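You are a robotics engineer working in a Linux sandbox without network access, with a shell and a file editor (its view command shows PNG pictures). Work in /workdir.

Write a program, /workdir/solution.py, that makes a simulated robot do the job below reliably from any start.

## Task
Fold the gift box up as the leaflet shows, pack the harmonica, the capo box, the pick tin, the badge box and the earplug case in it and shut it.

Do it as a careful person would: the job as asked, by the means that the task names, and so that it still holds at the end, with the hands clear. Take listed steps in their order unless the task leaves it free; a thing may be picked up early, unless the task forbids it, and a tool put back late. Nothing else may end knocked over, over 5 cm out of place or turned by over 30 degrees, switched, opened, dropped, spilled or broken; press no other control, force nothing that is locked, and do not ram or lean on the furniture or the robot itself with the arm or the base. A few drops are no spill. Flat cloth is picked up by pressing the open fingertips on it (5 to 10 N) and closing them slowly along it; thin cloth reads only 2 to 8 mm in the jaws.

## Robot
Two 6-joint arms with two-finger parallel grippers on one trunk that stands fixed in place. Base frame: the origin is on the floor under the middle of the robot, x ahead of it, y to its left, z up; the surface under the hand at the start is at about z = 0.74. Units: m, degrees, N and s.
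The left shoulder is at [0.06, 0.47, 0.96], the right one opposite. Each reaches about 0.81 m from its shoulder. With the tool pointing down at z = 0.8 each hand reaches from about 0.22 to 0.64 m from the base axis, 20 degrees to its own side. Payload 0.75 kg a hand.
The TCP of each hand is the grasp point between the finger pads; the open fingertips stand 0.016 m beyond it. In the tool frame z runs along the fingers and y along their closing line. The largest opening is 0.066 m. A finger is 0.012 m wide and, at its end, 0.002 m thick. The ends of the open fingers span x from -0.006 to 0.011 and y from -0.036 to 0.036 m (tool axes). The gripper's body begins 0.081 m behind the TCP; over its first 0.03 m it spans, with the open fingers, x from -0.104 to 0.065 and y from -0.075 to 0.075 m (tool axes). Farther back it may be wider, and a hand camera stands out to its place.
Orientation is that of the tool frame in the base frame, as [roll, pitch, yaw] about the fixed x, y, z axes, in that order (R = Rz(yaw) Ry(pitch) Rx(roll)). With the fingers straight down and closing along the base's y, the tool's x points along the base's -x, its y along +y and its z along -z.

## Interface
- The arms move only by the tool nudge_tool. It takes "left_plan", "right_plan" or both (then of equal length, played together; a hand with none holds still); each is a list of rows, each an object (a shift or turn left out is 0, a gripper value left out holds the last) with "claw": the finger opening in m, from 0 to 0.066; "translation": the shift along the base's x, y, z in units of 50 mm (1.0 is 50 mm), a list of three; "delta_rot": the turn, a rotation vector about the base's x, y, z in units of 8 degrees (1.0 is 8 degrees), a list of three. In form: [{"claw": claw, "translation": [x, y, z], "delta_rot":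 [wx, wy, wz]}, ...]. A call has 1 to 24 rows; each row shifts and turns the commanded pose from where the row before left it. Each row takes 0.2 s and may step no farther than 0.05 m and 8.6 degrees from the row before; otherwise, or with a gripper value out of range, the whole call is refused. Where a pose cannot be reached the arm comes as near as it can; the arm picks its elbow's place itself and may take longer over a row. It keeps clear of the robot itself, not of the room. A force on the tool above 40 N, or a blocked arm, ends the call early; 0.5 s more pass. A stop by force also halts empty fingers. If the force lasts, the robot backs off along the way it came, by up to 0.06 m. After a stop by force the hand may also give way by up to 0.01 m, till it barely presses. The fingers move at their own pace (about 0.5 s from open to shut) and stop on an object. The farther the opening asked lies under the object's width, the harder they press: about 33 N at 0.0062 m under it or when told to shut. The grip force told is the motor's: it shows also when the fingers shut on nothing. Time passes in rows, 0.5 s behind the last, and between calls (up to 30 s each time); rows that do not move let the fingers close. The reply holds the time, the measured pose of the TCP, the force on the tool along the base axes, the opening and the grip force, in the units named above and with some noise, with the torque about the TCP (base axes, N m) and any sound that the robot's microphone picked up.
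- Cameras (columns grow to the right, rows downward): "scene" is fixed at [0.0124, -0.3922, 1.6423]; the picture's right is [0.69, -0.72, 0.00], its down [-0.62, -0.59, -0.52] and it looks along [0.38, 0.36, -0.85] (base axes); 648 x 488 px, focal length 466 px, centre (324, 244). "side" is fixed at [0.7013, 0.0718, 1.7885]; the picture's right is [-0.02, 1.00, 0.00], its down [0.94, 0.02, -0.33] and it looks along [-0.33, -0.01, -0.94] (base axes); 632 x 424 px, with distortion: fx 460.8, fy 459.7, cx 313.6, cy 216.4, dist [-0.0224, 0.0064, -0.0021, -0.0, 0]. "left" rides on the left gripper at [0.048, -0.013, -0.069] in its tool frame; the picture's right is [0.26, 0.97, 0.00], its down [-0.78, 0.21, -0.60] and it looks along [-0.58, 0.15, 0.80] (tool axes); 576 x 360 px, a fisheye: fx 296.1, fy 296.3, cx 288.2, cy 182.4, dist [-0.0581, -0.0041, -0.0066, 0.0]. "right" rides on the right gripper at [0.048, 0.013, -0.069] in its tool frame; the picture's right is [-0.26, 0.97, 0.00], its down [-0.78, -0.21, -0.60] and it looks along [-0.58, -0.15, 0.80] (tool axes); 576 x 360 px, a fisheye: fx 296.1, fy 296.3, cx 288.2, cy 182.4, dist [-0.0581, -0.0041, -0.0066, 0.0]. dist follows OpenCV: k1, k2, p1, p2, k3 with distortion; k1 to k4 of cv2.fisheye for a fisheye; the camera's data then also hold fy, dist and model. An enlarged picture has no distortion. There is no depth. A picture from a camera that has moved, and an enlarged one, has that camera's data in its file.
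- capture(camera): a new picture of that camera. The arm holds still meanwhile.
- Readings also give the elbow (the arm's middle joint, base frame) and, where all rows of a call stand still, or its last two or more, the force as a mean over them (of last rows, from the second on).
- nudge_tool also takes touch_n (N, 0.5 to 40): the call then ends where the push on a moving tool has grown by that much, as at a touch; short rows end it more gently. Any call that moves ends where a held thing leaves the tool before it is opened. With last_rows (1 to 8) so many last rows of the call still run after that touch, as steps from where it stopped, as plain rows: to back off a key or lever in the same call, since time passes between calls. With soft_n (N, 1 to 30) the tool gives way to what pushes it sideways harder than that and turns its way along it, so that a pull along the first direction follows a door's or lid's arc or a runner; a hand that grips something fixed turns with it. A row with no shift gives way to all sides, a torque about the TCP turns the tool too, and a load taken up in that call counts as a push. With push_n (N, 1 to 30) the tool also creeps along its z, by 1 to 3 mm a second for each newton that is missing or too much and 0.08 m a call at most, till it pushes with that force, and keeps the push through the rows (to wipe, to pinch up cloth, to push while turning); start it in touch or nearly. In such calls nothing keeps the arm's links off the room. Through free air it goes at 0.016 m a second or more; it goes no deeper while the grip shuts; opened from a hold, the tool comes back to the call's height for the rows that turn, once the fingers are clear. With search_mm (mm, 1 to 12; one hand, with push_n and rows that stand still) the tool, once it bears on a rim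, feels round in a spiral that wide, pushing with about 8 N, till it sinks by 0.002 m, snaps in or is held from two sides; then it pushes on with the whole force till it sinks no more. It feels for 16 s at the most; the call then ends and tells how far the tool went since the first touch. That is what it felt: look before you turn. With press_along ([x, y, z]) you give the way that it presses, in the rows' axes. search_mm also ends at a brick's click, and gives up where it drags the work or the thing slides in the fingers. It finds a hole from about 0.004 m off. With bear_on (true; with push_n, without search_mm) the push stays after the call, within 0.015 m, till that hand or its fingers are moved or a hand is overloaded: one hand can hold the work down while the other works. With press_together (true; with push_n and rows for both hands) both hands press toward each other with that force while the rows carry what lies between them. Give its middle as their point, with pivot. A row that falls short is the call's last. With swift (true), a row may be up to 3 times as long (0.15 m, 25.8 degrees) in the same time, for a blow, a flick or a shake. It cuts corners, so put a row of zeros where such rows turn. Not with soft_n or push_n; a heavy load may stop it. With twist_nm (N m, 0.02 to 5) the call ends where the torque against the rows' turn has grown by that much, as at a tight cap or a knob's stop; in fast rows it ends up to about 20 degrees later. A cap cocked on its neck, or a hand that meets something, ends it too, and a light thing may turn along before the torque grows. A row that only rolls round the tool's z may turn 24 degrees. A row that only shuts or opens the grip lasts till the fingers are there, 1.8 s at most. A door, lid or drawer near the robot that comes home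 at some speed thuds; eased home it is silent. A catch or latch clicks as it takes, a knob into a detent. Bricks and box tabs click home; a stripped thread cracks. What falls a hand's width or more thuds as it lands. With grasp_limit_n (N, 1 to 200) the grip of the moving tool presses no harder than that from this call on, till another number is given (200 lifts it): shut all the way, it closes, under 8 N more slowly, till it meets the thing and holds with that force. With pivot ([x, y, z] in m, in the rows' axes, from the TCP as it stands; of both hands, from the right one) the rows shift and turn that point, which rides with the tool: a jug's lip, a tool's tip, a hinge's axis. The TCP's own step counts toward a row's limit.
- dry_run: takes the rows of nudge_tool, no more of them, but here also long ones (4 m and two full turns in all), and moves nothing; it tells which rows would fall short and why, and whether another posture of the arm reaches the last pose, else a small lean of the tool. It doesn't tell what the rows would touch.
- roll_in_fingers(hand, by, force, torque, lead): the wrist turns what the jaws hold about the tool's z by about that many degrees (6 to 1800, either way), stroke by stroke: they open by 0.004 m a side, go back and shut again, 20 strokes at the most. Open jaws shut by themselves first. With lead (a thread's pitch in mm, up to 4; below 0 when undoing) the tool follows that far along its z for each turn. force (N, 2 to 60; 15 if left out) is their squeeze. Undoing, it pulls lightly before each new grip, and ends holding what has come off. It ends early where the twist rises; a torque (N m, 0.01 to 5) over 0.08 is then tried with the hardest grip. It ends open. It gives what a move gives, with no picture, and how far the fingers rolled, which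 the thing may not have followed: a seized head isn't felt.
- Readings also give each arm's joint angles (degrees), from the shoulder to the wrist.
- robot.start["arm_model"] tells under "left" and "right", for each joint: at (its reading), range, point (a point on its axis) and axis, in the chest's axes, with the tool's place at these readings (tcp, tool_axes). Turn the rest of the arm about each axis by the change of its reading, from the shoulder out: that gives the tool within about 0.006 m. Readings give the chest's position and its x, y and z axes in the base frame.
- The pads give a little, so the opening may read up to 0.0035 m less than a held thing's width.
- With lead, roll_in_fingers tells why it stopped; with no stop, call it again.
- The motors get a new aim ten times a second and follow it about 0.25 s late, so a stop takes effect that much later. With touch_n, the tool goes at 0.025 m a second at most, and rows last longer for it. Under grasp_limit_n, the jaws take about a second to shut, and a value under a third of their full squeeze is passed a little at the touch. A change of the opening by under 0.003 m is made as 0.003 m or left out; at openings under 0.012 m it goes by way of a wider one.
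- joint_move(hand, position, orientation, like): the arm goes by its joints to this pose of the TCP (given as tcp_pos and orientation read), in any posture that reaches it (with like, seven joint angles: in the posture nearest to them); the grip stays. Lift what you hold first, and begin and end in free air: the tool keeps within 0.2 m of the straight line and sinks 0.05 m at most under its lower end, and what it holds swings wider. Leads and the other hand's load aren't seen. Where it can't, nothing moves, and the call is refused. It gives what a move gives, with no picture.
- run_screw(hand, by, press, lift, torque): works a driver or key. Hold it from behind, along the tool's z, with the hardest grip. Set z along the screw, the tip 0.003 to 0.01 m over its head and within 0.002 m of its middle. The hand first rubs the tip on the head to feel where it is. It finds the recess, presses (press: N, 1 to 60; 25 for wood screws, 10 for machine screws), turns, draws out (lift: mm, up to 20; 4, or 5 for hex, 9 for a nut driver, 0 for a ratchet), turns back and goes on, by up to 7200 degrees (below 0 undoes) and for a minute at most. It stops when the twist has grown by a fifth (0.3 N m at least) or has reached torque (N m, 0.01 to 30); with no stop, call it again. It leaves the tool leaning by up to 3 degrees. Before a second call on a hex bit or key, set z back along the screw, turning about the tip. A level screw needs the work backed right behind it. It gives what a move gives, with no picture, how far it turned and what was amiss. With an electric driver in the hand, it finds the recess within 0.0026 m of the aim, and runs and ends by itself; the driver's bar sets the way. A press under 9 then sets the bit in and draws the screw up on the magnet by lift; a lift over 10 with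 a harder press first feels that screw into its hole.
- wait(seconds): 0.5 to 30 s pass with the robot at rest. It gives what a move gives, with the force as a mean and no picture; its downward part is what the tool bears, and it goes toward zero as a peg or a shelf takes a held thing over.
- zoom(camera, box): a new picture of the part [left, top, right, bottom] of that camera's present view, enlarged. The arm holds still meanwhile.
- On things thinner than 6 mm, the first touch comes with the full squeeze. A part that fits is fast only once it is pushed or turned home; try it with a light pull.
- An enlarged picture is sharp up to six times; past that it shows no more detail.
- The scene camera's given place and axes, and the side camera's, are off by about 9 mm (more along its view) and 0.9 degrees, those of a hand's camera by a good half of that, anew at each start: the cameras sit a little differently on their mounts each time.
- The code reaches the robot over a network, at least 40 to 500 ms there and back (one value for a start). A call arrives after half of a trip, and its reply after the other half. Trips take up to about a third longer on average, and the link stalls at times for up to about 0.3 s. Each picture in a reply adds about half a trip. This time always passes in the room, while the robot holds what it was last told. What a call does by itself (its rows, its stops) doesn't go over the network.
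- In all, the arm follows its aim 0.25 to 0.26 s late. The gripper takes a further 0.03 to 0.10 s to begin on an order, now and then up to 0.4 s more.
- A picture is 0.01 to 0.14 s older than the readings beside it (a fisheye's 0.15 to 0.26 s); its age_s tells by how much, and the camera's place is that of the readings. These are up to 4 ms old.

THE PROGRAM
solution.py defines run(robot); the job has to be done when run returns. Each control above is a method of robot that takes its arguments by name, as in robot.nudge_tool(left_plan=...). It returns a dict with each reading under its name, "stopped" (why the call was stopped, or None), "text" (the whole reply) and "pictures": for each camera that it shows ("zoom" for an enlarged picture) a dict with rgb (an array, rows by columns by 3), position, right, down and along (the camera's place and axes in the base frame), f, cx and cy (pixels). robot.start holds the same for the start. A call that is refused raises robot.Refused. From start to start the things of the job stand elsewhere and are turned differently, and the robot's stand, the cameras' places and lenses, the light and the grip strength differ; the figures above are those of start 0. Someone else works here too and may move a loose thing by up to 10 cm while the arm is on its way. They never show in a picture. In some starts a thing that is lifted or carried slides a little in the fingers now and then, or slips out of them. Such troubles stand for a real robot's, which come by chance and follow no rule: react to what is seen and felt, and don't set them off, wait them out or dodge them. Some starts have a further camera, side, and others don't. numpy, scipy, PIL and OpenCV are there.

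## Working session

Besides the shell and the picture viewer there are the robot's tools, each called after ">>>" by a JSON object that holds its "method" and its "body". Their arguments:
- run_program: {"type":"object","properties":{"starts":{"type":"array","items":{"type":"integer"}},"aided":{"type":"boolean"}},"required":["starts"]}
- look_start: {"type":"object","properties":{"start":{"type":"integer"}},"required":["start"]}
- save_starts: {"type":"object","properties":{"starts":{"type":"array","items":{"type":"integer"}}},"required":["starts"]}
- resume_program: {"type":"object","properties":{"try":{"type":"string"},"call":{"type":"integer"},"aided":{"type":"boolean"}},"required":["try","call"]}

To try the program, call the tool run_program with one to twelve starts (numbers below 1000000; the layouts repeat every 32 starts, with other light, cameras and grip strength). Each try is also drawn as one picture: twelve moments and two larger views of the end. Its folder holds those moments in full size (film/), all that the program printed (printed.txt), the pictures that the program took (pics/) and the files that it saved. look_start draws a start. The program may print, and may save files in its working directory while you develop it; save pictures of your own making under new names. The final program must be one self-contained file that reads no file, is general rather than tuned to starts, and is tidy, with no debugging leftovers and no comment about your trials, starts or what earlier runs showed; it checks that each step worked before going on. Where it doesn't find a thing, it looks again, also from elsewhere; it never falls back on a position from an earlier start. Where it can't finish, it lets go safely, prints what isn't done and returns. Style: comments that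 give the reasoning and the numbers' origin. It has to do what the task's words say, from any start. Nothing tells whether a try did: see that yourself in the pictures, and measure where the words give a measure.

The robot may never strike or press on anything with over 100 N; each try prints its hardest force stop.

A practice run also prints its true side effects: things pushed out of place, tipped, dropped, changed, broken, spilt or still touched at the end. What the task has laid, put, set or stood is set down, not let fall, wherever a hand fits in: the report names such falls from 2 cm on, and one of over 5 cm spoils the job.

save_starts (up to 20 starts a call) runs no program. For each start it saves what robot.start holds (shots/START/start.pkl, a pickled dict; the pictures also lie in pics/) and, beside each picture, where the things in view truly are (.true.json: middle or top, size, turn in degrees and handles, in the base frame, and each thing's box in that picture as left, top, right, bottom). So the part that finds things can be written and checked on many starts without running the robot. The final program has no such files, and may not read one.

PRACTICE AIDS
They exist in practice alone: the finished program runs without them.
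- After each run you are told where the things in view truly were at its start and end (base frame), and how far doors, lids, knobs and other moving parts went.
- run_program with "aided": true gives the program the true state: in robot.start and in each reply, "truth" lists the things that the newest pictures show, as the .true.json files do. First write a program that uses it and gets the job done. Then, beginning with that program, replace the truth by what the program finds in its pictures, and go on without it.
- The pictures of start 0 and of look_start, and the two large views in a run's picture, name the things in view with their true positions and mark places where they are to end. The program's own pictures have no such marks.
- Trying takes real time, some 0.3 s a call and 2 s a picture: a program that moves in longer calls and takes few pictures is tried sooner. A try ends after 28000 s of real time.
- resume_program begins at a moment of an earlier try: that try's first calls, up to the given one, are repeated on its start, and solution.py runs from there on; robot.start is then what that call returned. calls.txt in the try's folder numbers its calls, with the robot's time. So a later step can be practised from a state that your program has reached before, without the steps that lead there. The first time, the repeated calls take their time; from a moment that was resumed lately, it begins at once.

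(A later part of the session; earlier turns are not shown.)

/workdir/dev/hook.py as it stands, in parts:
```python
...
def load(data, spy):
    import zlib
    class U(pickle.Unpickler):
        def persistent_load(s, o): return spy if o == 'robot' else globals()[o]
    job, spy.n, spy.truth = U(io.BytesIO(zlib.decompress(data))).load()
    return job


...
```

```bash
cd /workdir && cat src/a_geometry.py src/b_motion.py
```

```text
"""Folds a roll-end gift box, packs five things into it and shuts it.

The hand cameras do all the measuring. The flat blank serves as their calibration target, and a hinged model of it is
fitted to the pictures before and after each fold. Card springs back, so every crease that has to stay by itself is
bent well past its angle. One hand holds the light box down while the other folds.

Poses are 4x4 matrices in metres and angles are in degrees. Places on the box are in millimetres in the box's own axes:
the origin is under the middle of its floor, +y points to the lid, +x away from the robot and +z up.
"""
from itertools import cycle, product

import cv2
import numpy as np
from scipy.optimize import least_squares
from scipy.spatial.transform import Rotation

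TABLE = 0.74
UP = np.array([0, 0, 1.0])


class Trouble(Exception):
    """A move was cut short, or a check found that a step did not work."""


# ---------------------------------------------------------------------------------------------------------- geometry

def unit(v):
    return np.asarray(v, float) / np.linalg.norm(v)


def cos_sin(angle):
    return np.cos(np.radians(angle)), np.sin(np.radians(angle))


def turn(vector):
    """The rotation matrix of a rotation vector."""
    return cv2.Rodrigues(np.radians(np.asarray(vector, float)))[0]


def turn_vector(R):
    return np.degrees(Rotation.from_matrix(R).as_rotvec())


def pose(position=(0, 0, 0), R=np.eye(3)):
    T = np.eye(4)
    T[:3, :3], T[:3, 3] = R, position
    return T


def inverse(T):
    return pose(-T[:3, :3].T @ T[:3, 3], T[:3, :3].T)


def apply(T, points):
    return np.asarray(points) @ T[:3, :3].T + T[:3, 3]


def about(point, vector):
    """A turn about an axis through the point."""
    R = turn(vector)
    return pose(np.asarray(point) - R @ point, R)


def on_table(x, y, yaw):
    return pose((x, y, TABLE), turn(UP * yaw))


def heading(v):
    return np.degrees(np.arctan2(v[1], v[0]))


def blend(A, B, share):
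    R = turn(turn_vector(B[:3, :3] @ A[:3, :3].T) * share) @ A[:3, :3]
    return pose(A[:3, 3] + (B - A)[:3, 3] * share, R)


def apart(A, B):
    """The distance and the angle between two poses."""
    return np.linalg.norm((A - B)[:3, 3]), np.linalg.norm(turn_vector(B[:3, :3] @ A[:3, :3].T))


def pointing(azimuth, lean, spin=0):
    """The fingers down, leaning out toward the azimuth and spun about themselves."""
    return turn(UP * azimuth) @ turn([0, -lean, 0]) @ np.diag([-1.0, 1, -1]) @ turn(UP * spin)


# -------------------------------------------------------------------------------------------------------- kinematics

# The links are those of robot.start["arm_model"]: the upper arm is 0.3 m with a 0.06 m offset at the elbow.
UPPER_ARM, CRANK, FOREARM, HAND = np.hypot(0.06, 0.3), np.degrees(np.arctan2(0.06, 0.3)), 0.3, 0.1997
SIDE = {'left': 1, 'right': -1}
SHOULDER = {hand: np.array([0.06, 0.47 * side, 0.96]) for hand, side in SIDE.items()}
SENSE = {'left': np.array([-1, 1, 1, -1, 1, -1.0]), 'right': np.ones(6)}
LOWEST, HIGHEST = np.array([-170, -100, 4, -170, -100, -170]), np.array([170, 67, 175, 170, 121, 170])


def chain(hand, q):
    """The TCP's pose, the six joint axes and a point on each."""
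    a = q * SENSE[hand]
    shoulder, waist = SHOULDER[hand], turn(UP * a[0])
    elbow = shoulder + waist @ turn([0, a[1] + CRANK, 0])[:, 2] * UPPER_ARM
    forearm = waist @ turn([0, a[1] + a[2], 0])
    wrist = elbow + forearm[:, 2] * FOREARM
    rolled = forearm @ turn(UP * a[3])
    R = rolled @ turn([0, a[4], 0]) @ turn(UP * a[5])
    axes = np.array([UP, waist[:, 1], waist[:, 1], forearm[:, 2], rolled[:, 1], R[:, 2]]) * SENSE[hand][:, None]
    return pose(wrist + R[:, 2] * HAND, R), axes, np.array([shoulder, shoulder, elbow, wrist, wrist, wrist])


def forward(hand, q):
    return chain(hand, q)[0]


def joints_for(hand, T, near=None):
    """The elbow-up joint angles for a TCP pose, with the wrist as near as possible to `near`; None if too far."""
    wrist = T[:3, 3] - T[:3, 2] * HAND - SHOULDER[hand]
    d = np.linalg.norm(wrist)
    if d > UPPER_ARM + FOREARM - 1e-4:
        return None
    rise, inner, elbow = np.degrees(np.arccos([wrist[2] / d,
                                               (UPPER_ARM ** 2 + d * d - FOREARM ** 2) / (2 * UPPER_ARM * d),
                                               (UPPER_ARM ** 2 + FOREARM ** 2 - d * d) / (2 * UPPER_ARM * FOREARM)]))
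    a = [heading(wrist), rise - inner - CRANK, 180 - elbow + CRANK]
    M = (turn(UP * a[0]) @ turn([0, a[1] + a[2], 0])).T @ T[:3, :3]
    a += [heading(M[:, 2]), np.degrees(np.arccos(np.clip(M[2, 2], -1, 1))), heading([-M[2, 0], M[2, 1]])]
    q = np.array(a) * SENSE[hand]
    if near is None:
        return q
    flipped = q * [1, 1, 1, 1, -1, 1] + [0, 0, 0, 180, 0, 180]
    return min((near + (c - near + 180) % 360 - 180 for c in (q, flipped)), key=lambda c: abs(c - near).sum())


def gravity(hand, q):
    """The joint torques from the links' own weight; the masses (kg) are estimates for a light arm of this size."""
    T, axes, at = chain(hand, q)
    links = [(1, 0.79, at[1] + (at[2] - at[1]) * 0.7), (2, 0.32, at[2] + (at[4] - at[2]) * 0.35),
             (3, 0.41, at[2] + (at[4] - at[2]) * 0.85), (4, 0.12, apply(T, [0, 0, -0.155])),
             (5, 0.85, apply(T, [-0.02, 0, -0.1]))]
    return sum((axes * np.cross(middle - at, -9.81 * mass * UP)).sum(1) * (np.arange(6) <= last)
               for last, mass, middle in links)


# ----------------------------------------------------------------------------------------------------------- pictures

class Picture:
    """A picture with its lens and its camera's pose T."""

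    def __init__(self, data):
        self.rgb = data['rgb']
        axes = np.array([data['right'], data['down'], data['along']]).T
        self.T = pose(data['position'], Rotation.from_matrix(axes).as_matrix())
        self.focal = np.array([data['f'], data.get('fy', data['f'])])
        self.centre = np.array([data['cx'], data['cy']])
        self.k = np.array(data.get('dist', np.zeros(5)), float)
        self.fisheye = data.get('model') == 'fisheye'
        self.smooth = cv2.GaussianBlur(self.rgb.astype('f'), (0, 0), 0.8)
        self.colour = colours(self.smooth)

    def spread(self, angle):
        k, a2 = self.k, angle * angle
        return 1 + a2 * (k[0] + a2 * (k[1] + a2 * (k[2] + a2 * k[3])))

    def project(self, points, T=None):
        Q = apply(inverse(self.T if T is None else T), points)
        if self.fisheye:
            r = np.hypot(Q[..., 0], Q[..., 1]) + 1e-12
            angle = np.minimum(np.arctan2(r, Q[..., 2]), 1.35)
            return Q[..., :2] * (angle * self.spread(angle) / r)[..., None] * self.focal + self.centre
        # The fixed cameras only give a first guess, so their slight distortion is left out.
        return Q[..., :2] / np.maximum(Q[..., 2:], 1e-3) * self.focal + self.centre

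    def rays(self, pixels, T=None):
        """The directions, in the base's axes, in which pixels of a hand camera look."""
        m = (pixels - self.centre) / self.focal
        angle = r = np.linalg.norm(m, axis=-1, keepdims=True) + 1e-12
        for _ in range(12):
            angle = np.minimum(r / self.spread(angle), 1.35)
        return np.concatenate([m * np.sin(angle) / r, np.cos(angle)], -1) @ (self.T if T is None else T)[:3, :3].T

    def sample(self, layer, pixels):
        pixels = pixels.astype('f')
        return cv2.remap(layer.astype('f'), pixels[..., 0], pixels[..., 1], cv2.INTER_LINEAR)


def colours(image):
    """Masks of the colours that matter. They are told from the table's wood by the logarithms of red over green and
    blue over green, which shade and a camera's colour cast leave alone. The bounds lie midway between the materials:
    card (0.7, 0.2), orange (0.4, -0.45), yellow (0, -0.8), green (-0.5, 0.05), blue (-0.4, 0.6), steel (-0.1, 0.27)."""
    red, green, blue = np.log(image + 6).transpose(2, 0, 1)
    a, b = red - green, blue - green
    woody = (a > 0.03) & (a < 0.32) & (b > -0.55) & (b < -0.21) & (green > 4.1)
    wood = [np.median(c[woody]) for c in (a, b, green)] if woody.sum() > 500 else (0.18, -0.37, 5.0)
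    a, b = a - wood[0], b - wood[1]
    dark = (np.log(image.max(2) + 6) < wood[2] - 0.95) & (a > -0.45) & (a < 0.7)  # strong colours show even in shade
    found = {'card': (a > 0.42) & (b > -0.08), 'orange': (a > 0.25) & (b < -0.15),
             'yellow': (abs(a) < 0.2) & (b < -0.3), 'green': (a < -0.2) & (b < -0.9 * a),
             'blue': (a < -0.1) & (b > 0.38), 'pale': (a > -0.22) & (a < 0.02) & (b > 0.13) & (b < 0.4),
             'wood': np.hypot(a - 0.01, b) < 0.1, 'brass': (a > 0.04) & (a < 0.35) & (a - b > 0.17) & (b < 0)}
    return {'dark': dark, **{name: mask & ~dark for name, mask in found.items()}}


GRID = 0.002  # the cell of the maps of the table, which cover the arms' whole reach on it
CELLS = np.stack(np.meshgrid(np.arange(0.1, 0.86, GRID), np.arange(-0.7, 0.7, GRID), indexing='ij'), -1)


def cells(points):
    index = np.clip(np.round((np.asarray(points)[..., :2] - CELLS[0, 0]) / GRID), 0, np.array(CELLS.shape[:2]) - 1)
    return tuple(np.moveaxis(index.astype('i'), -1, 0))


def painted(polygons, margin=0):
    """A map of the polygons, widened by a margin in mm."""
    mask = np.zeros(CELLS.shape[:2], np.uint8)
    for polygon in polygons:
        cv2.fillPoly(mask, [np.array(cells(polygon)).T[:, ::-1].copy()], 1)
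    return cv2.dilate(mask, cv2.getStructuringElement(cv2.MORPH_ELLIPSE, (2 * int(margin / GRID / 1e3) + 1,) * 2)) > 0


def from_above(picture, layer, height=0.0):
    """A layer of the picture as a map of the plane at this height over the table."""
    points = np.dstack([CELLS, np.full(CELLS.shape[:2], TABLE + height)])
    return picture.sample(layer, picture.project(points))


def best_match(evidence, polygons, yaws, rim):
    """Where on a map the polygons have the most evidence inside and the least in a rim round them: score, x, y, yaw."""
    half = int(np.linalg.norm(np.concatenate(polygons), axis=1).max() / GRID) + rim + 1
    best = (-np.inf, 0, 0, 0)
    for yaw in yaws:
        inside = np.zeros((2 * half + 1,) * 2, np.uint8)
        for polygon in polygons:
            cv2.fillPoly(inside, [np.round(polygon @ turn(UP * yaw)[:2, :2].T / GRID + half).astype('i')[:, ::-1]], 1)
        around = cv2.dilate(inside, np.ones((2 * rim + 1,) * 2, np.uint8)) - inside
        kernel = (inside / inside.sum() - around / around.sum()) / 2
        score = cv2.filter2D(evidence, -1, kernel.astype('f'), borderType=cv2.BORDER_CONSTANT)
        cell = np.unravel_index(score.argmax(), score.shape)
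        best = max(best, (score[cell], *CELLS[cell], yaw))
    return best


def climb(score, x, steps):
    """Maximises a score that is not smooth by trying steps up and down each variable, halving them three times."""
    x, best = np.array(x, float), score(np.array(x, float))
    for scale in (1, 1 / 2, 1 / 4, 1 / 8):
        for _ in range(8):
            before = best
            for step in np.r_[np.diag(steps), -np.diag(steps)] * scale:
                if (value := score(x + step)) > best:
                    x, best = x + step, value
            if best == before:
                break
    return x, best


# ------------------------------------------------------------------------------------------------------------ motion

OPEN = 66  # mm
TIPS = 0.016  # the fingertips' distance beyond the TCP
EASY_STRETCH = 0.56  # with the wrist farther from the shoulder, joint friction reads nearly as the 40 N force stop

# How each soft joint trails its command, from its readings at rest: degrees per N m of the arm's weight, degrees of
# play, and degrees per N m of a push at the tool. The first two are only first guesses and are learnt on the way.
SAG = np.array([0, 0.17, 0.08, 0.9, 0.5, 0])
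PLAY = np.array([0.21, 1.1, 0.54, 0.12, 0.37, 0.26])
GIVE = np.array([0.33, 0.17, 0.17, 0.7, 0.7, 3.0])

# Points on the gripper's rail, its two cameras and its motor, in tool axes from the fingertips (mm).
BODY = np.array([point for xs, ys, zs in [((-22, 22), range(-75, 76, 25), (-97, -127)),
                                          ((-104, -75, -45), (-22, 22), (-104, -151)),
                                          ((40, 65), (-30, 0, 30), (-78, -116)),
                                          ((-35, 35), (-35, 35), (-150, -186))] for point in product(xs, ys, zs)]) / 1e3


def finger_point(side, outer, back, gap, edge):
    """A point of a finger in tool axes from the tips (mm), `back` behind them. The tip is 10 by 1.9 mm, and the
    slopes are those of its four faces as the hand camera shows them."""
    x = 5 + 0.18 * back if edge > 0 else -5 - 0.376 * back
    return np.array([x, side * (gap / 2 + (1.9 + 0.47 * back if outer else 0.106 * back)), -back])


def gripper(gap):
    """Points all over the gripper at this opening."""
    fingers = [finger_point(side, outer, back, gap, edge)
               for side, outer, back, edge in product((1, -1), (0, 1), range(0, 61, 6), (1, -1))]
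    return np.r_[np.array(fingers) / 1e3, BODY]


class Arm:
    """An arm's readings and calibration, and the commands that bring its fingertips where they are wanted."""

    def __init__(self, hand, start):
        self.hand = hand
        self.read(start)
        self.zero = np.zeros(6)  # the joints' zero errors
        self.tool = pose(UP * TIPS)  # the point midway between the fingertips, from the TCP
        self.camera = inverse(self.reading) @ Picture(start['pictures'][hand]).T
        self.aim = self.q.copy()  # the joint readings that the last move aimed at
        self.ordered = self.q - SAG * gravity(hand, self.q)
        self.command = forward(hand, self.ordered)
        self.sure = True  # whether the command above is known to be the robot's
        self.way = np.zeros(6)  # the side of its play that each joint lies on, -1 to 1
        self.lag = np.stack([np.zeros(6), SAG, -PLAY], 1)
        self.doubt = np.array([np.diag([0.3, 0.3 * sag, 0.3 * play]) ** 2 for sag, play in zip(SAG, PLAY)])
        self.leftover = np.zeros((3, 6))
        self.force, self.contact = np.zeros(3), np.zeros(3)  # the push that is kept up, and where on the tool

    def read(self, reply):
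        told = np.delete(reply[self.hand + '_joint angles'], 2)
        self.reading = pose(reply[self.hand + '_tcp_pos'],
                            Rotation.from_euler('xyz', reply[self.hand + '_orientation'], degrees=True).as_matrix())
        q = joints_for(self.hand, self.reading, told)  # the pose is told more finely than the angles
        self.q = told if q is None or abs(q - told).max() > 0.6 else q
        self.gap = reply[self.hand + '_finger_gap'] * 1e3

    def restart(self):
        """After a stop, or a row that fell short, the robot commands about what keeps the hand where it is."""
        self.aim, self.ordered = self.q.copy(), self.q - (self.lag * self.causes(self.q)).sum(1)
        self.command, self.force, self.sure = forward(self.hand, self.ordered), np.zeros(3), False

    def at(self, q):
        return forward(self.hand, q + self.zero) @ self.tool

    def now(self):
        return self.at(self.q)

    def goal(self):
        return self.at(self.aim)

    def stretch(self, T):
        return np.linalg.norm(apply(T @ inverse(self.tool), -UP * HAND) - SHOULDER[self.hand])

    def joints(self, T, near=None):
        q = joints_for(self.hand, T @ inverse(self.tool), None if near is None else near + self.zero)
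        return q - self.zero if q is not None and ((q - self.zero > LOWEST) & (q - self.zero < HIGHEST)).all() else None

    def solve(self, T, near=None):
        q = self.joints(T, near)
        if q is None:
            raise Trouble(f'the {self.hand} hand cannot reach {T[:3, 3].round(3)}')
        return q

    def line(self, goals, step=0.03, angle=7):
        """A joint path along straight lines through the goals."""
        path = [self.aim]
        for goal in goals:
            T = self.at(path[-1])
            count = max(1, int(np.ceil(max(np.divide(apart(T, goal), (step, angle))) - 1e-6)))
            for i in range(count):
                path.append(self.solve(blend(T, goal, (i + 1) / count), path[-1]))
        return path[1:]

    def swing(self, goal, step=0.04):
        """A joint path that takes the tips straight to the goal and lets the wrist turn the way its limits allow."""
        start, end = self.aim, self.solve(goal)
        poses = [self.at(q) for q in np.linspace(start, end, 9)]
        count = 8 * max(max(np.divide(apart(a, b), (step, 7.5))) for a, b in zip(poses, poses[1:]))
        count = int(max(count, abs(end - start).max() / 12)) + 1
        path = []
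        for share in np.arange(1, count + 1) / count:
            q = start + (end - start) * share
            T = pose(poses[0][:3, 3] + (goal - poses[0])[:3, 3] * share, self.at(q)[:3, :3])
            straight = self.joints(T, q)
            path.append(q if straight is None or abs(straight - q).max() > 40 else straight)
        return path

    def causes(self, q):
        return np.stack([np.ones(6), gravity(self.hand, q), self.way], 1)

    def order(self, q, force):
        """Aims at the readings q: orders the joints beyond them by their lag and by what the push will bend them."""
        self.way, self.aim = np.clip(self.way + (q - self.aim) / 0.12, -1, 1), q
        if force[2] < -5:
            self.way[1] = 1  # a push down takes up the shoulder's play
        _, axes, points = chain(self.hand, q)
        load = (axes * np.cross(apply(self.at(q), self.contact) - points, force)).sum(1)
        error, way, where = self.leftover  # what the model missed at the last stop still holds near there
        near = np.exp(-(((q - where) / [15, 15, 15, 50, 50, 50]) ** 2).sum()) * np.clip(way * self.way, 0, 1)
        self.ordered = q - (self.lag * self.causes(q)).sum(1) - error * near + GIVE * load
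        return forward(self.hand, self.ordered)

    def learn(self):
        """Updates each joint's lag by recursive least squares from where it came to rest in free air."""
        causes = self.causes(self.q)
        if not self.sure:
            self.ordered = self.q - (self.lag * causes).sum(1)
            self.command, self.sure = forward(self.hand, self.ordered), True
        for j, error in enumerate(self.q - self.ordered - (self.lag * causes).sum(1)):
            self.doubt[j][0, 0] += 0.01 ** 2
            gain = self.doubt[j] @ causes[j] / (causes[j] @ self.doubt[j] @ causes[j] + 0.25 ** 2)
            self.lag[j] += gain * error
            self.doubt[j] -= np.outer(gain, causes[j] @ self.doubt[j])
        self.leftover = np.array([self.q - self.ordered - (self.lag * causes).sum(1), self.way, self.q])


class Rig:
    """Both arms, and the calls to the robot."""

    def __init__(self, robot):
        self.robot = robot
        self.arms = {hand: Arm(hand, robot.start) for hand in SIDE}
        self.clicks = 0

    def call(self, name, **arguments):
        try:
            reply = getattr(self.robot, name)(**arguments)
        except self.robot.Refused as refusal:
            for arm in self.arms.values():
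                arm.aim = arm.q.copy()
            raise Trouble(str(refusal)) from None
        if 'left_tcp_pos' in reply:
            for arm in self.arms.values():
                arm.read(reply)
        self.clicks += sum(line.count('click') for line in reply['text'].split('\n') if line.startswith('heard'))
        if reply.get('stopped'):
            # A stop resets both hands' commands, so a hand that was only holding the box has to press anew.
            holding = {arm: (arm.aim, arm.force) for hand, arm in self.arms.items() if arm.force.any()
                       and f'({hand} hand)' not in reply['stopped'] and hand + '_plan' not in arguments}
            for arm in self.arms.values():
                arm.restart()
            for arm, (q, force) in holding.items():
                self.play({arm: [q] * 3}, force={arm: force})
        return reply

    def play(self, paths, claw=None, force=None, free=False, **options):
        """Plays joint paths together. `claw` gives openings in mm (one, or one a row) and `force` the push that is to
        have built up by the end. After a move through free air the arms learn their lag."""
        count = max(map(len, paths.values()))
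        paths = {arm: np.array([arm.aim, *path]) for arm, path in paths.items()}
        forces = {arm: np.linspace(arm.force, (force or {}).get(arm, arm.force), count + 1) for arm in paths}
        plans = {arm: [] for arm in paths}
        for i in range(1, count + 1):
            goals = {}
            for arm, path in paths.items():
                q = np.array([np.interp(i / count, np.linspace(0, 1, len(path)), joint) for joint in path.T])
                arm.force = forces[arm][i]
                goals[arm] = arm.order(q, arm.force)
            split = int(max(max(np.divide(apart(arm.command, T), (0.049, 8.4))) for arm, T in goals.items())) + 1
            for arm, T in goals.items():
                row = {'translation': ((T - arm.command)[:3, 3] / 0.05 / split).tolist(),
                       'delta_rot': (turn_vector(T[:3, :3] @ arm.command[:3, :3].T) / 8 / split).tolist()}
                opening = (claw or {}).get(arm)
                if opening is not None:
                    row['claw'] = float(np.clip(opening[i - 1] if np.ndim(opening) else opening, 0, OPEN) / 1e3)
                plans[arm] += [row] * split
                arm.command = T
        for i in range(0, max(map(len, plans.values())), 24):
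            reply = self.call('nudge_tool', **{arm.hand + '_plan': plan[i:i + 24] for arm, plan in plans.items()},
                              **options)
            if reply['stopped']:
                raise Trouble(reply['stopped'])
            if 'out of reach' in reply['text']:
                for arm in paths:
                    arm.restart()
                raise Trouble('a pose is out of reach')
        for arm in paths:
            if free and not arm.force.any():
                arm.learn()

    def move(self, arm, path, claw=None, force=None, free=False):
        self.play({arm: path}, {arm: claw}, None if force is None else {arm: force}, free)

    def line(self, arm, *goals, step=0.03, angle=7, **more):
        self.move(arm, arm.line(goals, step, angle), **more)

    def push(self, arm, newtons, rows=3):
        """Presses down where the hand is."""
        self.move(arm, [arm.aim] * rows, force=-newtons * UP)

    def settle(self, arm):
        """Takes up what is left of the lag after a move through free air."""
        for _ in range(2):
            if apart(arm.now(), arm.goal())[0] > 0.0015:
                short = arm.aim - arm.q
                arm.way = np.where(abs(short) > 0.15, np.sign(short), arm.way)
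                self.move(arm, [arm.aim], free=True)

    def claw(self, arm, opening, limit=200):
        row = {'claw': float(np.clip(opening, 0, OPEN) / 1e3)}
        self.call('nudge_tool', **{arm.hand + '_plan': [row]}, grasp_limit_n=limit)

    def wait(self, seconds):
        self.call('wait', seconds=seconds)

    def capture(self, camera):
        return Picture(self.call('capture', camera=camera)['pictures'][camera])

    def view(self, arm):
        """A hand camera's picture with its calibrated pose. The picture is up to 0.26 s old, hence the pause."""
        self.wait(0.5)
        if not arm.force.any():
            arm.learn()
        picture = self.capture(arm.hand)
        picture.T = forward(arm.hand, arm.q + arm.zero) @ arm.camera
        return picture
```

```bash
cd /workdir && cat > tmp/tilts.py <<'E'
import sys,glob,pickle,numpy as np
np.set_printoptions(precision=2,suppress=True)
for run in sys.argv[1:]:
  for d in sorted(glob.glob(f'/workdir/runs/{int(run):03d}_*')):
    try: L=pickle.load(open(d+'/log.pkl','rb'))
    except Exception: continue
    lastn=-100
    for r in L:
        st=[s.split(':')[0] for s in r['stack'] if s.split(':')[0] not in ('line','action')]
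        t=next((t for t in r['truth'] or [] if t['name']=='gift box'),None)
        if t and 'pack' in st and (t.get('tilt',0)>=2 or t['centre'][2]>0.745) and r['n']>lastn+5:
            lastn=r['n']
            print(d[-12:],r['n'],'/'.join(st[:3][::-1]),np.round(np.array(t['centre'])*1e3),t.get('tilt'), {h:np.round(a['at']) for h,a in r.get('arms',{}).items()})
E
python3 tmp/tilts.py 71 72 73 74 75; cat src/e_bench.py; python3 - <<'E'
import pickle
L=pickle.load(open('/workdir/runs/075_start107/log.pkl','rb'))
print(L[830].keys()); print(L[830]['truth'][0] if L[830]['truth'] else None)
E
```

```text
075_start107 830 pack/bring/carry [374. -15. 755.] 8 {'left': array([56., 28., 21.]), 'right': array([-103., -389.,  242.])}
/075_start69 905 pack/bring/carry [376. -15. 749.] 6 {'left': array([60., 28., 21.]), 'right': array([-117., -383.,  238.])}
/075_start76 911 pack/bring/carry [379. -23. 750.] 5 {'left': array([59., 28., 18.]), 'right': array([-121., -376.,  241.])}
# ---------------------------------------------------------------------------------------------- working on the box

DOWN, AWAY, TO_LID, TO_FRONT = (0, 0, -1), (1, 0, 0), (0, 1, 0), (0, -1, 0)
PLATFORM = (0.17, 0.835)  # x and z of the upper front edge of the platform that the arms stand on


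class Bench(Rig):
    """What all the steps share: where the box is, moves in its axes, looking at it, holding it and sliding it."""

    def __init__(self, robot):
        super().__init__(robot)
        self.box = self.front = self.rear = None  # the hands on the side of the front wall and of the lid
        self.wood = np.zeros(CELLS.shape[:2])  # votes for bare table, less those for anything else but card or fingers

    def note_table(self, picture):
        colour = picture.colour
        self.wood += from_above(picture, np.where(colour['wood'], 2, (colour['card'] | colour['dark']) - 1))

    def other(self, arm):
        return self.rear if arm is self.front else self.front

    def vector(self, v):
        return self.box.T[:3, :3] @ np.asarray(v, float)

    def point(self, place):
        return apply(self.box.T, np.asarray(place) / 1e3)

    def local(self, point):
        return apply(inverse(self.box.T), point) * 1e3

    def tips(self, place, along, top, finger=None, gap=0):
        """The tool's pose with the tips at a place on the box, the fingers along a direction and the tool's -x (which
        its camera looks toward) near `top`. With `finger`, it is the finger on that side that is at the place."""
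        z, x = unit(self.vector(along)), -self.vector(top)
        x = unit(x - z * (x @ z))
        y = np.cross(z, x)
        offset = 0 if finger is None else np.sign(y @ self.vector(finger)) * gap / 2e3
        return pose(self.point(place) - y * offset, np.array([x, y, z]).T)

    def outward(self, arm, place, lean):
        """A direction for the fingers that leans the wrist back toward its shoulder, which spares the arm's reach."""
        c, s = cos_sin(lean)
        return unit((place - self.local(SHOULDER[arm.hand])) * [1, 1, 0]) * s - UP * c

    def lifted(self, poses, height=0.0):
        """The poses raised to this height at least, and so that the open gripper is 25 mm over card and platform;
        more over the lid, whose place adds up the errors of three creases."""
        card, hand = self.box.relief(), gripper(OPEN)
        card += 0.2 * np.maximum(card - TABLE - 0.06, 0)
        relief = np.where(CELLS[..., 0] < PLATFORM[0] + 0.02, PLATFORM[1], card)
        lifts = [max((relief[cells(points)] + 0.025 - points[:, 2]).max(), TABLE + height - T[2, 3], 0)
                 for T in poses for points in [apply(T, hand)]]
        return [pose(UP * max(lifts[max(i - 1, 0):i + 2])) @ T for i, T in enumerate(poses)]

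    def route(self, arm, goal, height=0.06):
        """A joint path up, across and down to the goal. It goes down at half speed, since a stop comes 0.25 s late."""
        poses = self.lifted([arm.at(q) for q in (arm.aim, *arm.swing(goal, 0.035))], height)
        rows = int(apart(poses[-1], goal)[0] / 0.02) + 1
        return arm.line(poses + [blend(poses[-1], goal, (i + 1) / rows) for i in range(rows)], step=0.04, angle=10)

    def go(self, arm, goal, claw=None, height=0.06):
        if claw is not None and abs(arm.gap - claw) > 2:
            self.claw(arm, claw)
        self.move(arm, self.route(arm, goal, height), free=True)

    def parked(self, arm):
        side = SIDE[arm.hand]
        return pose([0.27, 0.40 * side, 0.98], pointing(-18 * side, 0))

    def at_work(self, *arms):
        return [arm for arm in arms if apart(arm.goal(), self.parked(arm))[0] > 0.012]

    def park(self, *arms):
        if paths := {arm: self.route(arm, self.parked(arm), 0.12) for arm in self.at_work(*arms)}:
            self.play(paths, free=True)

    def rise(self, arm, by=0.03):
        """Stops pressing and goes straight up."""
        self.line(arm, pose(UP * by) @ arm.goal(), step=0.01, force=np.zeros(3))

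    def back_off(self, arm):
        """Frees a hand wherever it is: it eases its push, lets go and draws back along its fingers, then up. Its
        command may be unknown, and is taken anew from where each of these moves ends."""
        def draw_back(by):
            arm.sure = False
            self.line(arm, arm.goal() @ pose(-UP * by), step=0.01, free=True)

        for action in (lambda: self.push(arm, 0, 2), lambda: arm.gap > 1.2 and self.claw(arm, arm.gap + 22),
                       lambda: draw_back(0.02), lambda: draw_back(0.025), lambda: self.rise(arm, 0.04)):
            try:
                action()
            except Trouble:
                continue

    def attempt(self, what, arm, action, done, tries=3):
        """Repeats the action till the check passes."""
        for _ in range(tries):
            try:
                action()
            except Trouble as trouble:
                print(f'{what}: {trouble}')
                self.back_off(arm)
            if done():
                return
            print(f'{what}: not done yet')
        raise Trouble(f'could not {what}')

    def locate(self, arm, *names, picture=None, within=0):
        """Corrects the box's pose and the named creases from where the hand is; tells whether the picture fitted."""
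        box, share = fit_box(self.box, picture or self.view(arm), names, arm.now()[:3, 3], within)
        if share > 0.6:
            self.box = box
        return share > 0.6

    def look(self, arm, y, *names, top=None):
        """Looks at the box from over its middle line. If that picture does not fit, the box may have been moved, so
        the hand looks from higher up and the search widens."""
        top, back = top or (TO_LID if arm is self.front else TO_FRONT), -1 if arm is self.front else 1
        for place, within in (((0, y, 130), 0), ((-50, y + 40 * back, 190), 120), ((20, y + 70 * back, 220), 180)):
            leans = (self.tips(place, self.outward(arm, place, lean), top) for lean in range(0, 41, 5))
            self.go(arm, next((T for T in leans if arm.stretch(T) < EASY_STRETCH - 0.02), self.parked(arm)), OPEN)
            if self.locate(arm, *names, within=within):
                return
        raise Trouble('lost sight of the box')

    def hold(self, arm, place, along, newtons):
        """Presses the box on the table with the shut fingertips."""
        if arm.force.any():
            self.rise(arm, 0.02)
        self.go(arm, self.tips(place + UP * 12, along, AWAY), claw=0)
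        self.line(arm, self.tips(place + UP * 2, along, AWAY), step=0.005)
        arm.contact = np.zeros(3)
        self.push(arm, newtons)

    def slide(self, target, arm):
        """Brings the box to a pose, and then leaves it to one arm. Both hands press on it, since their fingertips grip
        the card better than the table does. The farther apart they stand, the better they turn it, so each takes the
        outermost panel that still lies flat."""
        def drag():
            start, held, angle = self.box.T, {}, self.box.angle
            for hand, y in ((self.rear, 295 if angle['flap'] < 8 else 225),
                            (self.front, -165 if angle['inner'] < 8 else -100 if angle['front'] < 8 else -5)):
                aside = np.clip((0.4 - self.point((0, y, 0))[0]) * 1e3, -40, 40)  # keeps the gripper off the platform
                spot = np.array([aside * (abs(y) > 150), y, 0])
                for lean in range(0, 41, 4):
                    along = self.outward(hand, spot, lean)
                    held[hand] = inverse(start) @ self.tips(spot + UP * 2, along, AWAY)
                    if max(hand.stretch(T @ held[hand]) for T in (start, target)) < EASY_STRETCH - 0.012:
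                        break
                self.hold(hand, spot, along, 6)
            ways, pulls = {hand: ((target - start) @ T)[:3, 3] for hand, T in held.items()}, {}
            for hand, way in ways.items():
                # The table's friction, about 0.7 of the push, would bend the arm back by a centimetre. An arm that
                # stretches out also loses some 7 N of its push to the friction in its joints.
                stretching = way[:2] @ unit((hand.goal()[:3, 3] - SHOULDER[hand.hand])[:2]) / 0.015
                pulls[hand] = 4.5 * way / max(np.linalg.norm(way), 0.012) - (6 + 7 * np.clip(stretching, 0, 1)) * UP
            shares = np.linspace(0, 1, 5 + int(max(map(np.linalg.norm, ways.values())) / 0.008))[1:]
            for part in (shares[:2], shares[2:]):
                self.play({hand: hand.line([blend(start, target, share) @ T for share in part], 1, 90)
                           for hand, T in held.items()}, force=pulls)
            self.play({hand: [hand.aim] * 2 for hand in held}, force=dict.fromkeys(held, -5 * UP))
            self.box.T = target

        def there():
            distance, angle = apart(self.box.T, target)
            return distance < 0.011 and angle < 3.5

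        def seen_there():
            for hand in self.arms.values():
                self.rise(hand, 0.02)
            self.park(self.other(arm))
            self.look(arm, -130 if arm is self.front else 180)
            return there()

        if not there():
            self.attempt('slide the box', arm, drag, seen_there, tries=6)

    # ---- finding the blank and calibrating on it

    def find_box(self):
        """Finds the flat blank; a true match scores over 0.55."""
        cameras = list(self.robot.start['pictures'])
        pictures = [Picture(self.robot.start['pictures'][name]) for name in cameras]
        for arm in (None, *self.arms.values()):
            if arm:
                self.park(*self.arms.values())
                self.move(arm, arm.swing(pose([0.3, 0.12 * SIDE[arm.hand], 1.03], pointing(0, 0))), free=True)
                self.wait(0.5)
                pictures = [self.capture(name) for name in cameras]
            self.box, quality = find_blank(pictures)
            if quality > 0.5:
                hands = [self.arms['right'], self.arms['left']]
                self.front, self.rear = hands if self.box.T[1, 1] > 0 else hands[::-1]
                return
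        raise Trouble('the flat box is not to be seen')

    def calibrate_arms(self):
        """The readings are out by millimetres and degrees, more than the folds allow. Each hand photographs the blank
        from poses that vary all its joints; its own fingers in those pictures tell where their tips are."""
        reference, shots, views, from_tips = Box(self.box.T), [], [], {}
        told = {hand: arm.camera for hand, arm in self.arms.items()}
        middle = self.point((0, 65, 0))
        self.park(*self.arms.values())
        for hand, arm in self.arms.items():
            side, pictures, count = SIDE[hand], [], len(shots)
            # from the blank's middle: x, y toward the arm, height; lean, sideways lean, spin. The last four are spares.
            for dx, dy, z, lean, aside, spin in (
                    (-0.03, 0.22, 0.19, 0, 0, 0), (-0.05, 0.10, 0.12, 10, 0, -70), (0.03, 0.12, 0.08, 15, 0, 80),
                    (-0.02, 0.10, 0.08, 15, 25, 20), (-0.08, 0.04, 0.08, 15, -25, -20), (-0.12, 0.16, 0.06, -8, 0, 10),
                    (0.0, 0.08, 0.12, 25, 0, -120), (-0.06, 0.15, 0.14, 5, 15, -30), (-0.1, 0.1, 0.1, 10, -15, 50),
                    (-0.02, 0.14, 0.16, 10, 0, 110), (-0.08, 0.18, 0.12, 0, 0, 30)):
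                if len(pictures) >= 7 and len(shots) - count >= 6:
                    break
                place = np.array([np.clip(middle[0] + dx, 0.27, 0.46), middle[1] + dy * side, TABLE + z])
                facing = turn(UP * heading(place - SHOULDER[hand])) @ turn([aside * side, 0, 0])
                poses = (pose(place, facing @ pointing(0, lean + more, spin * side)) for more in range(0, 45, 5))
                goal = next((T for T in poses if arm.stretch(T) < 0.58 and arm.joints(T) is not None), None)
                if goal is None:
                    continue
                self.move(arm, arm.swing(goal), free=True)
                pictures.append(self.view(arm))
                views.append((arm, arm.q, pictures[-1]))
                pictures[-1].T = reference.T @ inverse(self.box.T) @ pictures[-1].T
                if shot := camera_from_blank(pictures[-1], reference):
                    shots.append((hand, arm.q, *shot))
                    self.box.T, found = calibrate(shots, reference, told)
                    for other in self.arms.values():
                        other.zero, other.camera = found[other.hand]
            self.park(arm)
            # The fingertips' middle lies 4 mm along the tool's x from the TCP.
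            from_tips[hand], share = camera_from_fingers(pictures, arm.gap / 1e3, pose([-0.004, 0, -TIPS]) @ told[hand])
            if len(shots) - count < 4 or share < 0.5:
                raise Trouble(f'could not calibrate the {hand} arm')
        for hand, arm in self.arms.items():
            arm.tool = arm.camera @ inverse(from_tips[hand])
        for arm, q, picture in views:
            picture.T = forward(arm.hand, q + arm.zero) @ arm.camera
            self.note_table(picture)
dict_keys(['n', 'name', 'stack', 'time', 'text', 'truth', 'F', 'arms', 'box', 'hands', 'angles'])
{'name': 'gift box', 'centre': [0.386, -0.013, 0.742], 'size': [0.193, 0.153, 0.003], 'yaw': 1.0, 'tilt': 0, 'foot_top_z': [0.74, 0.743]}
```

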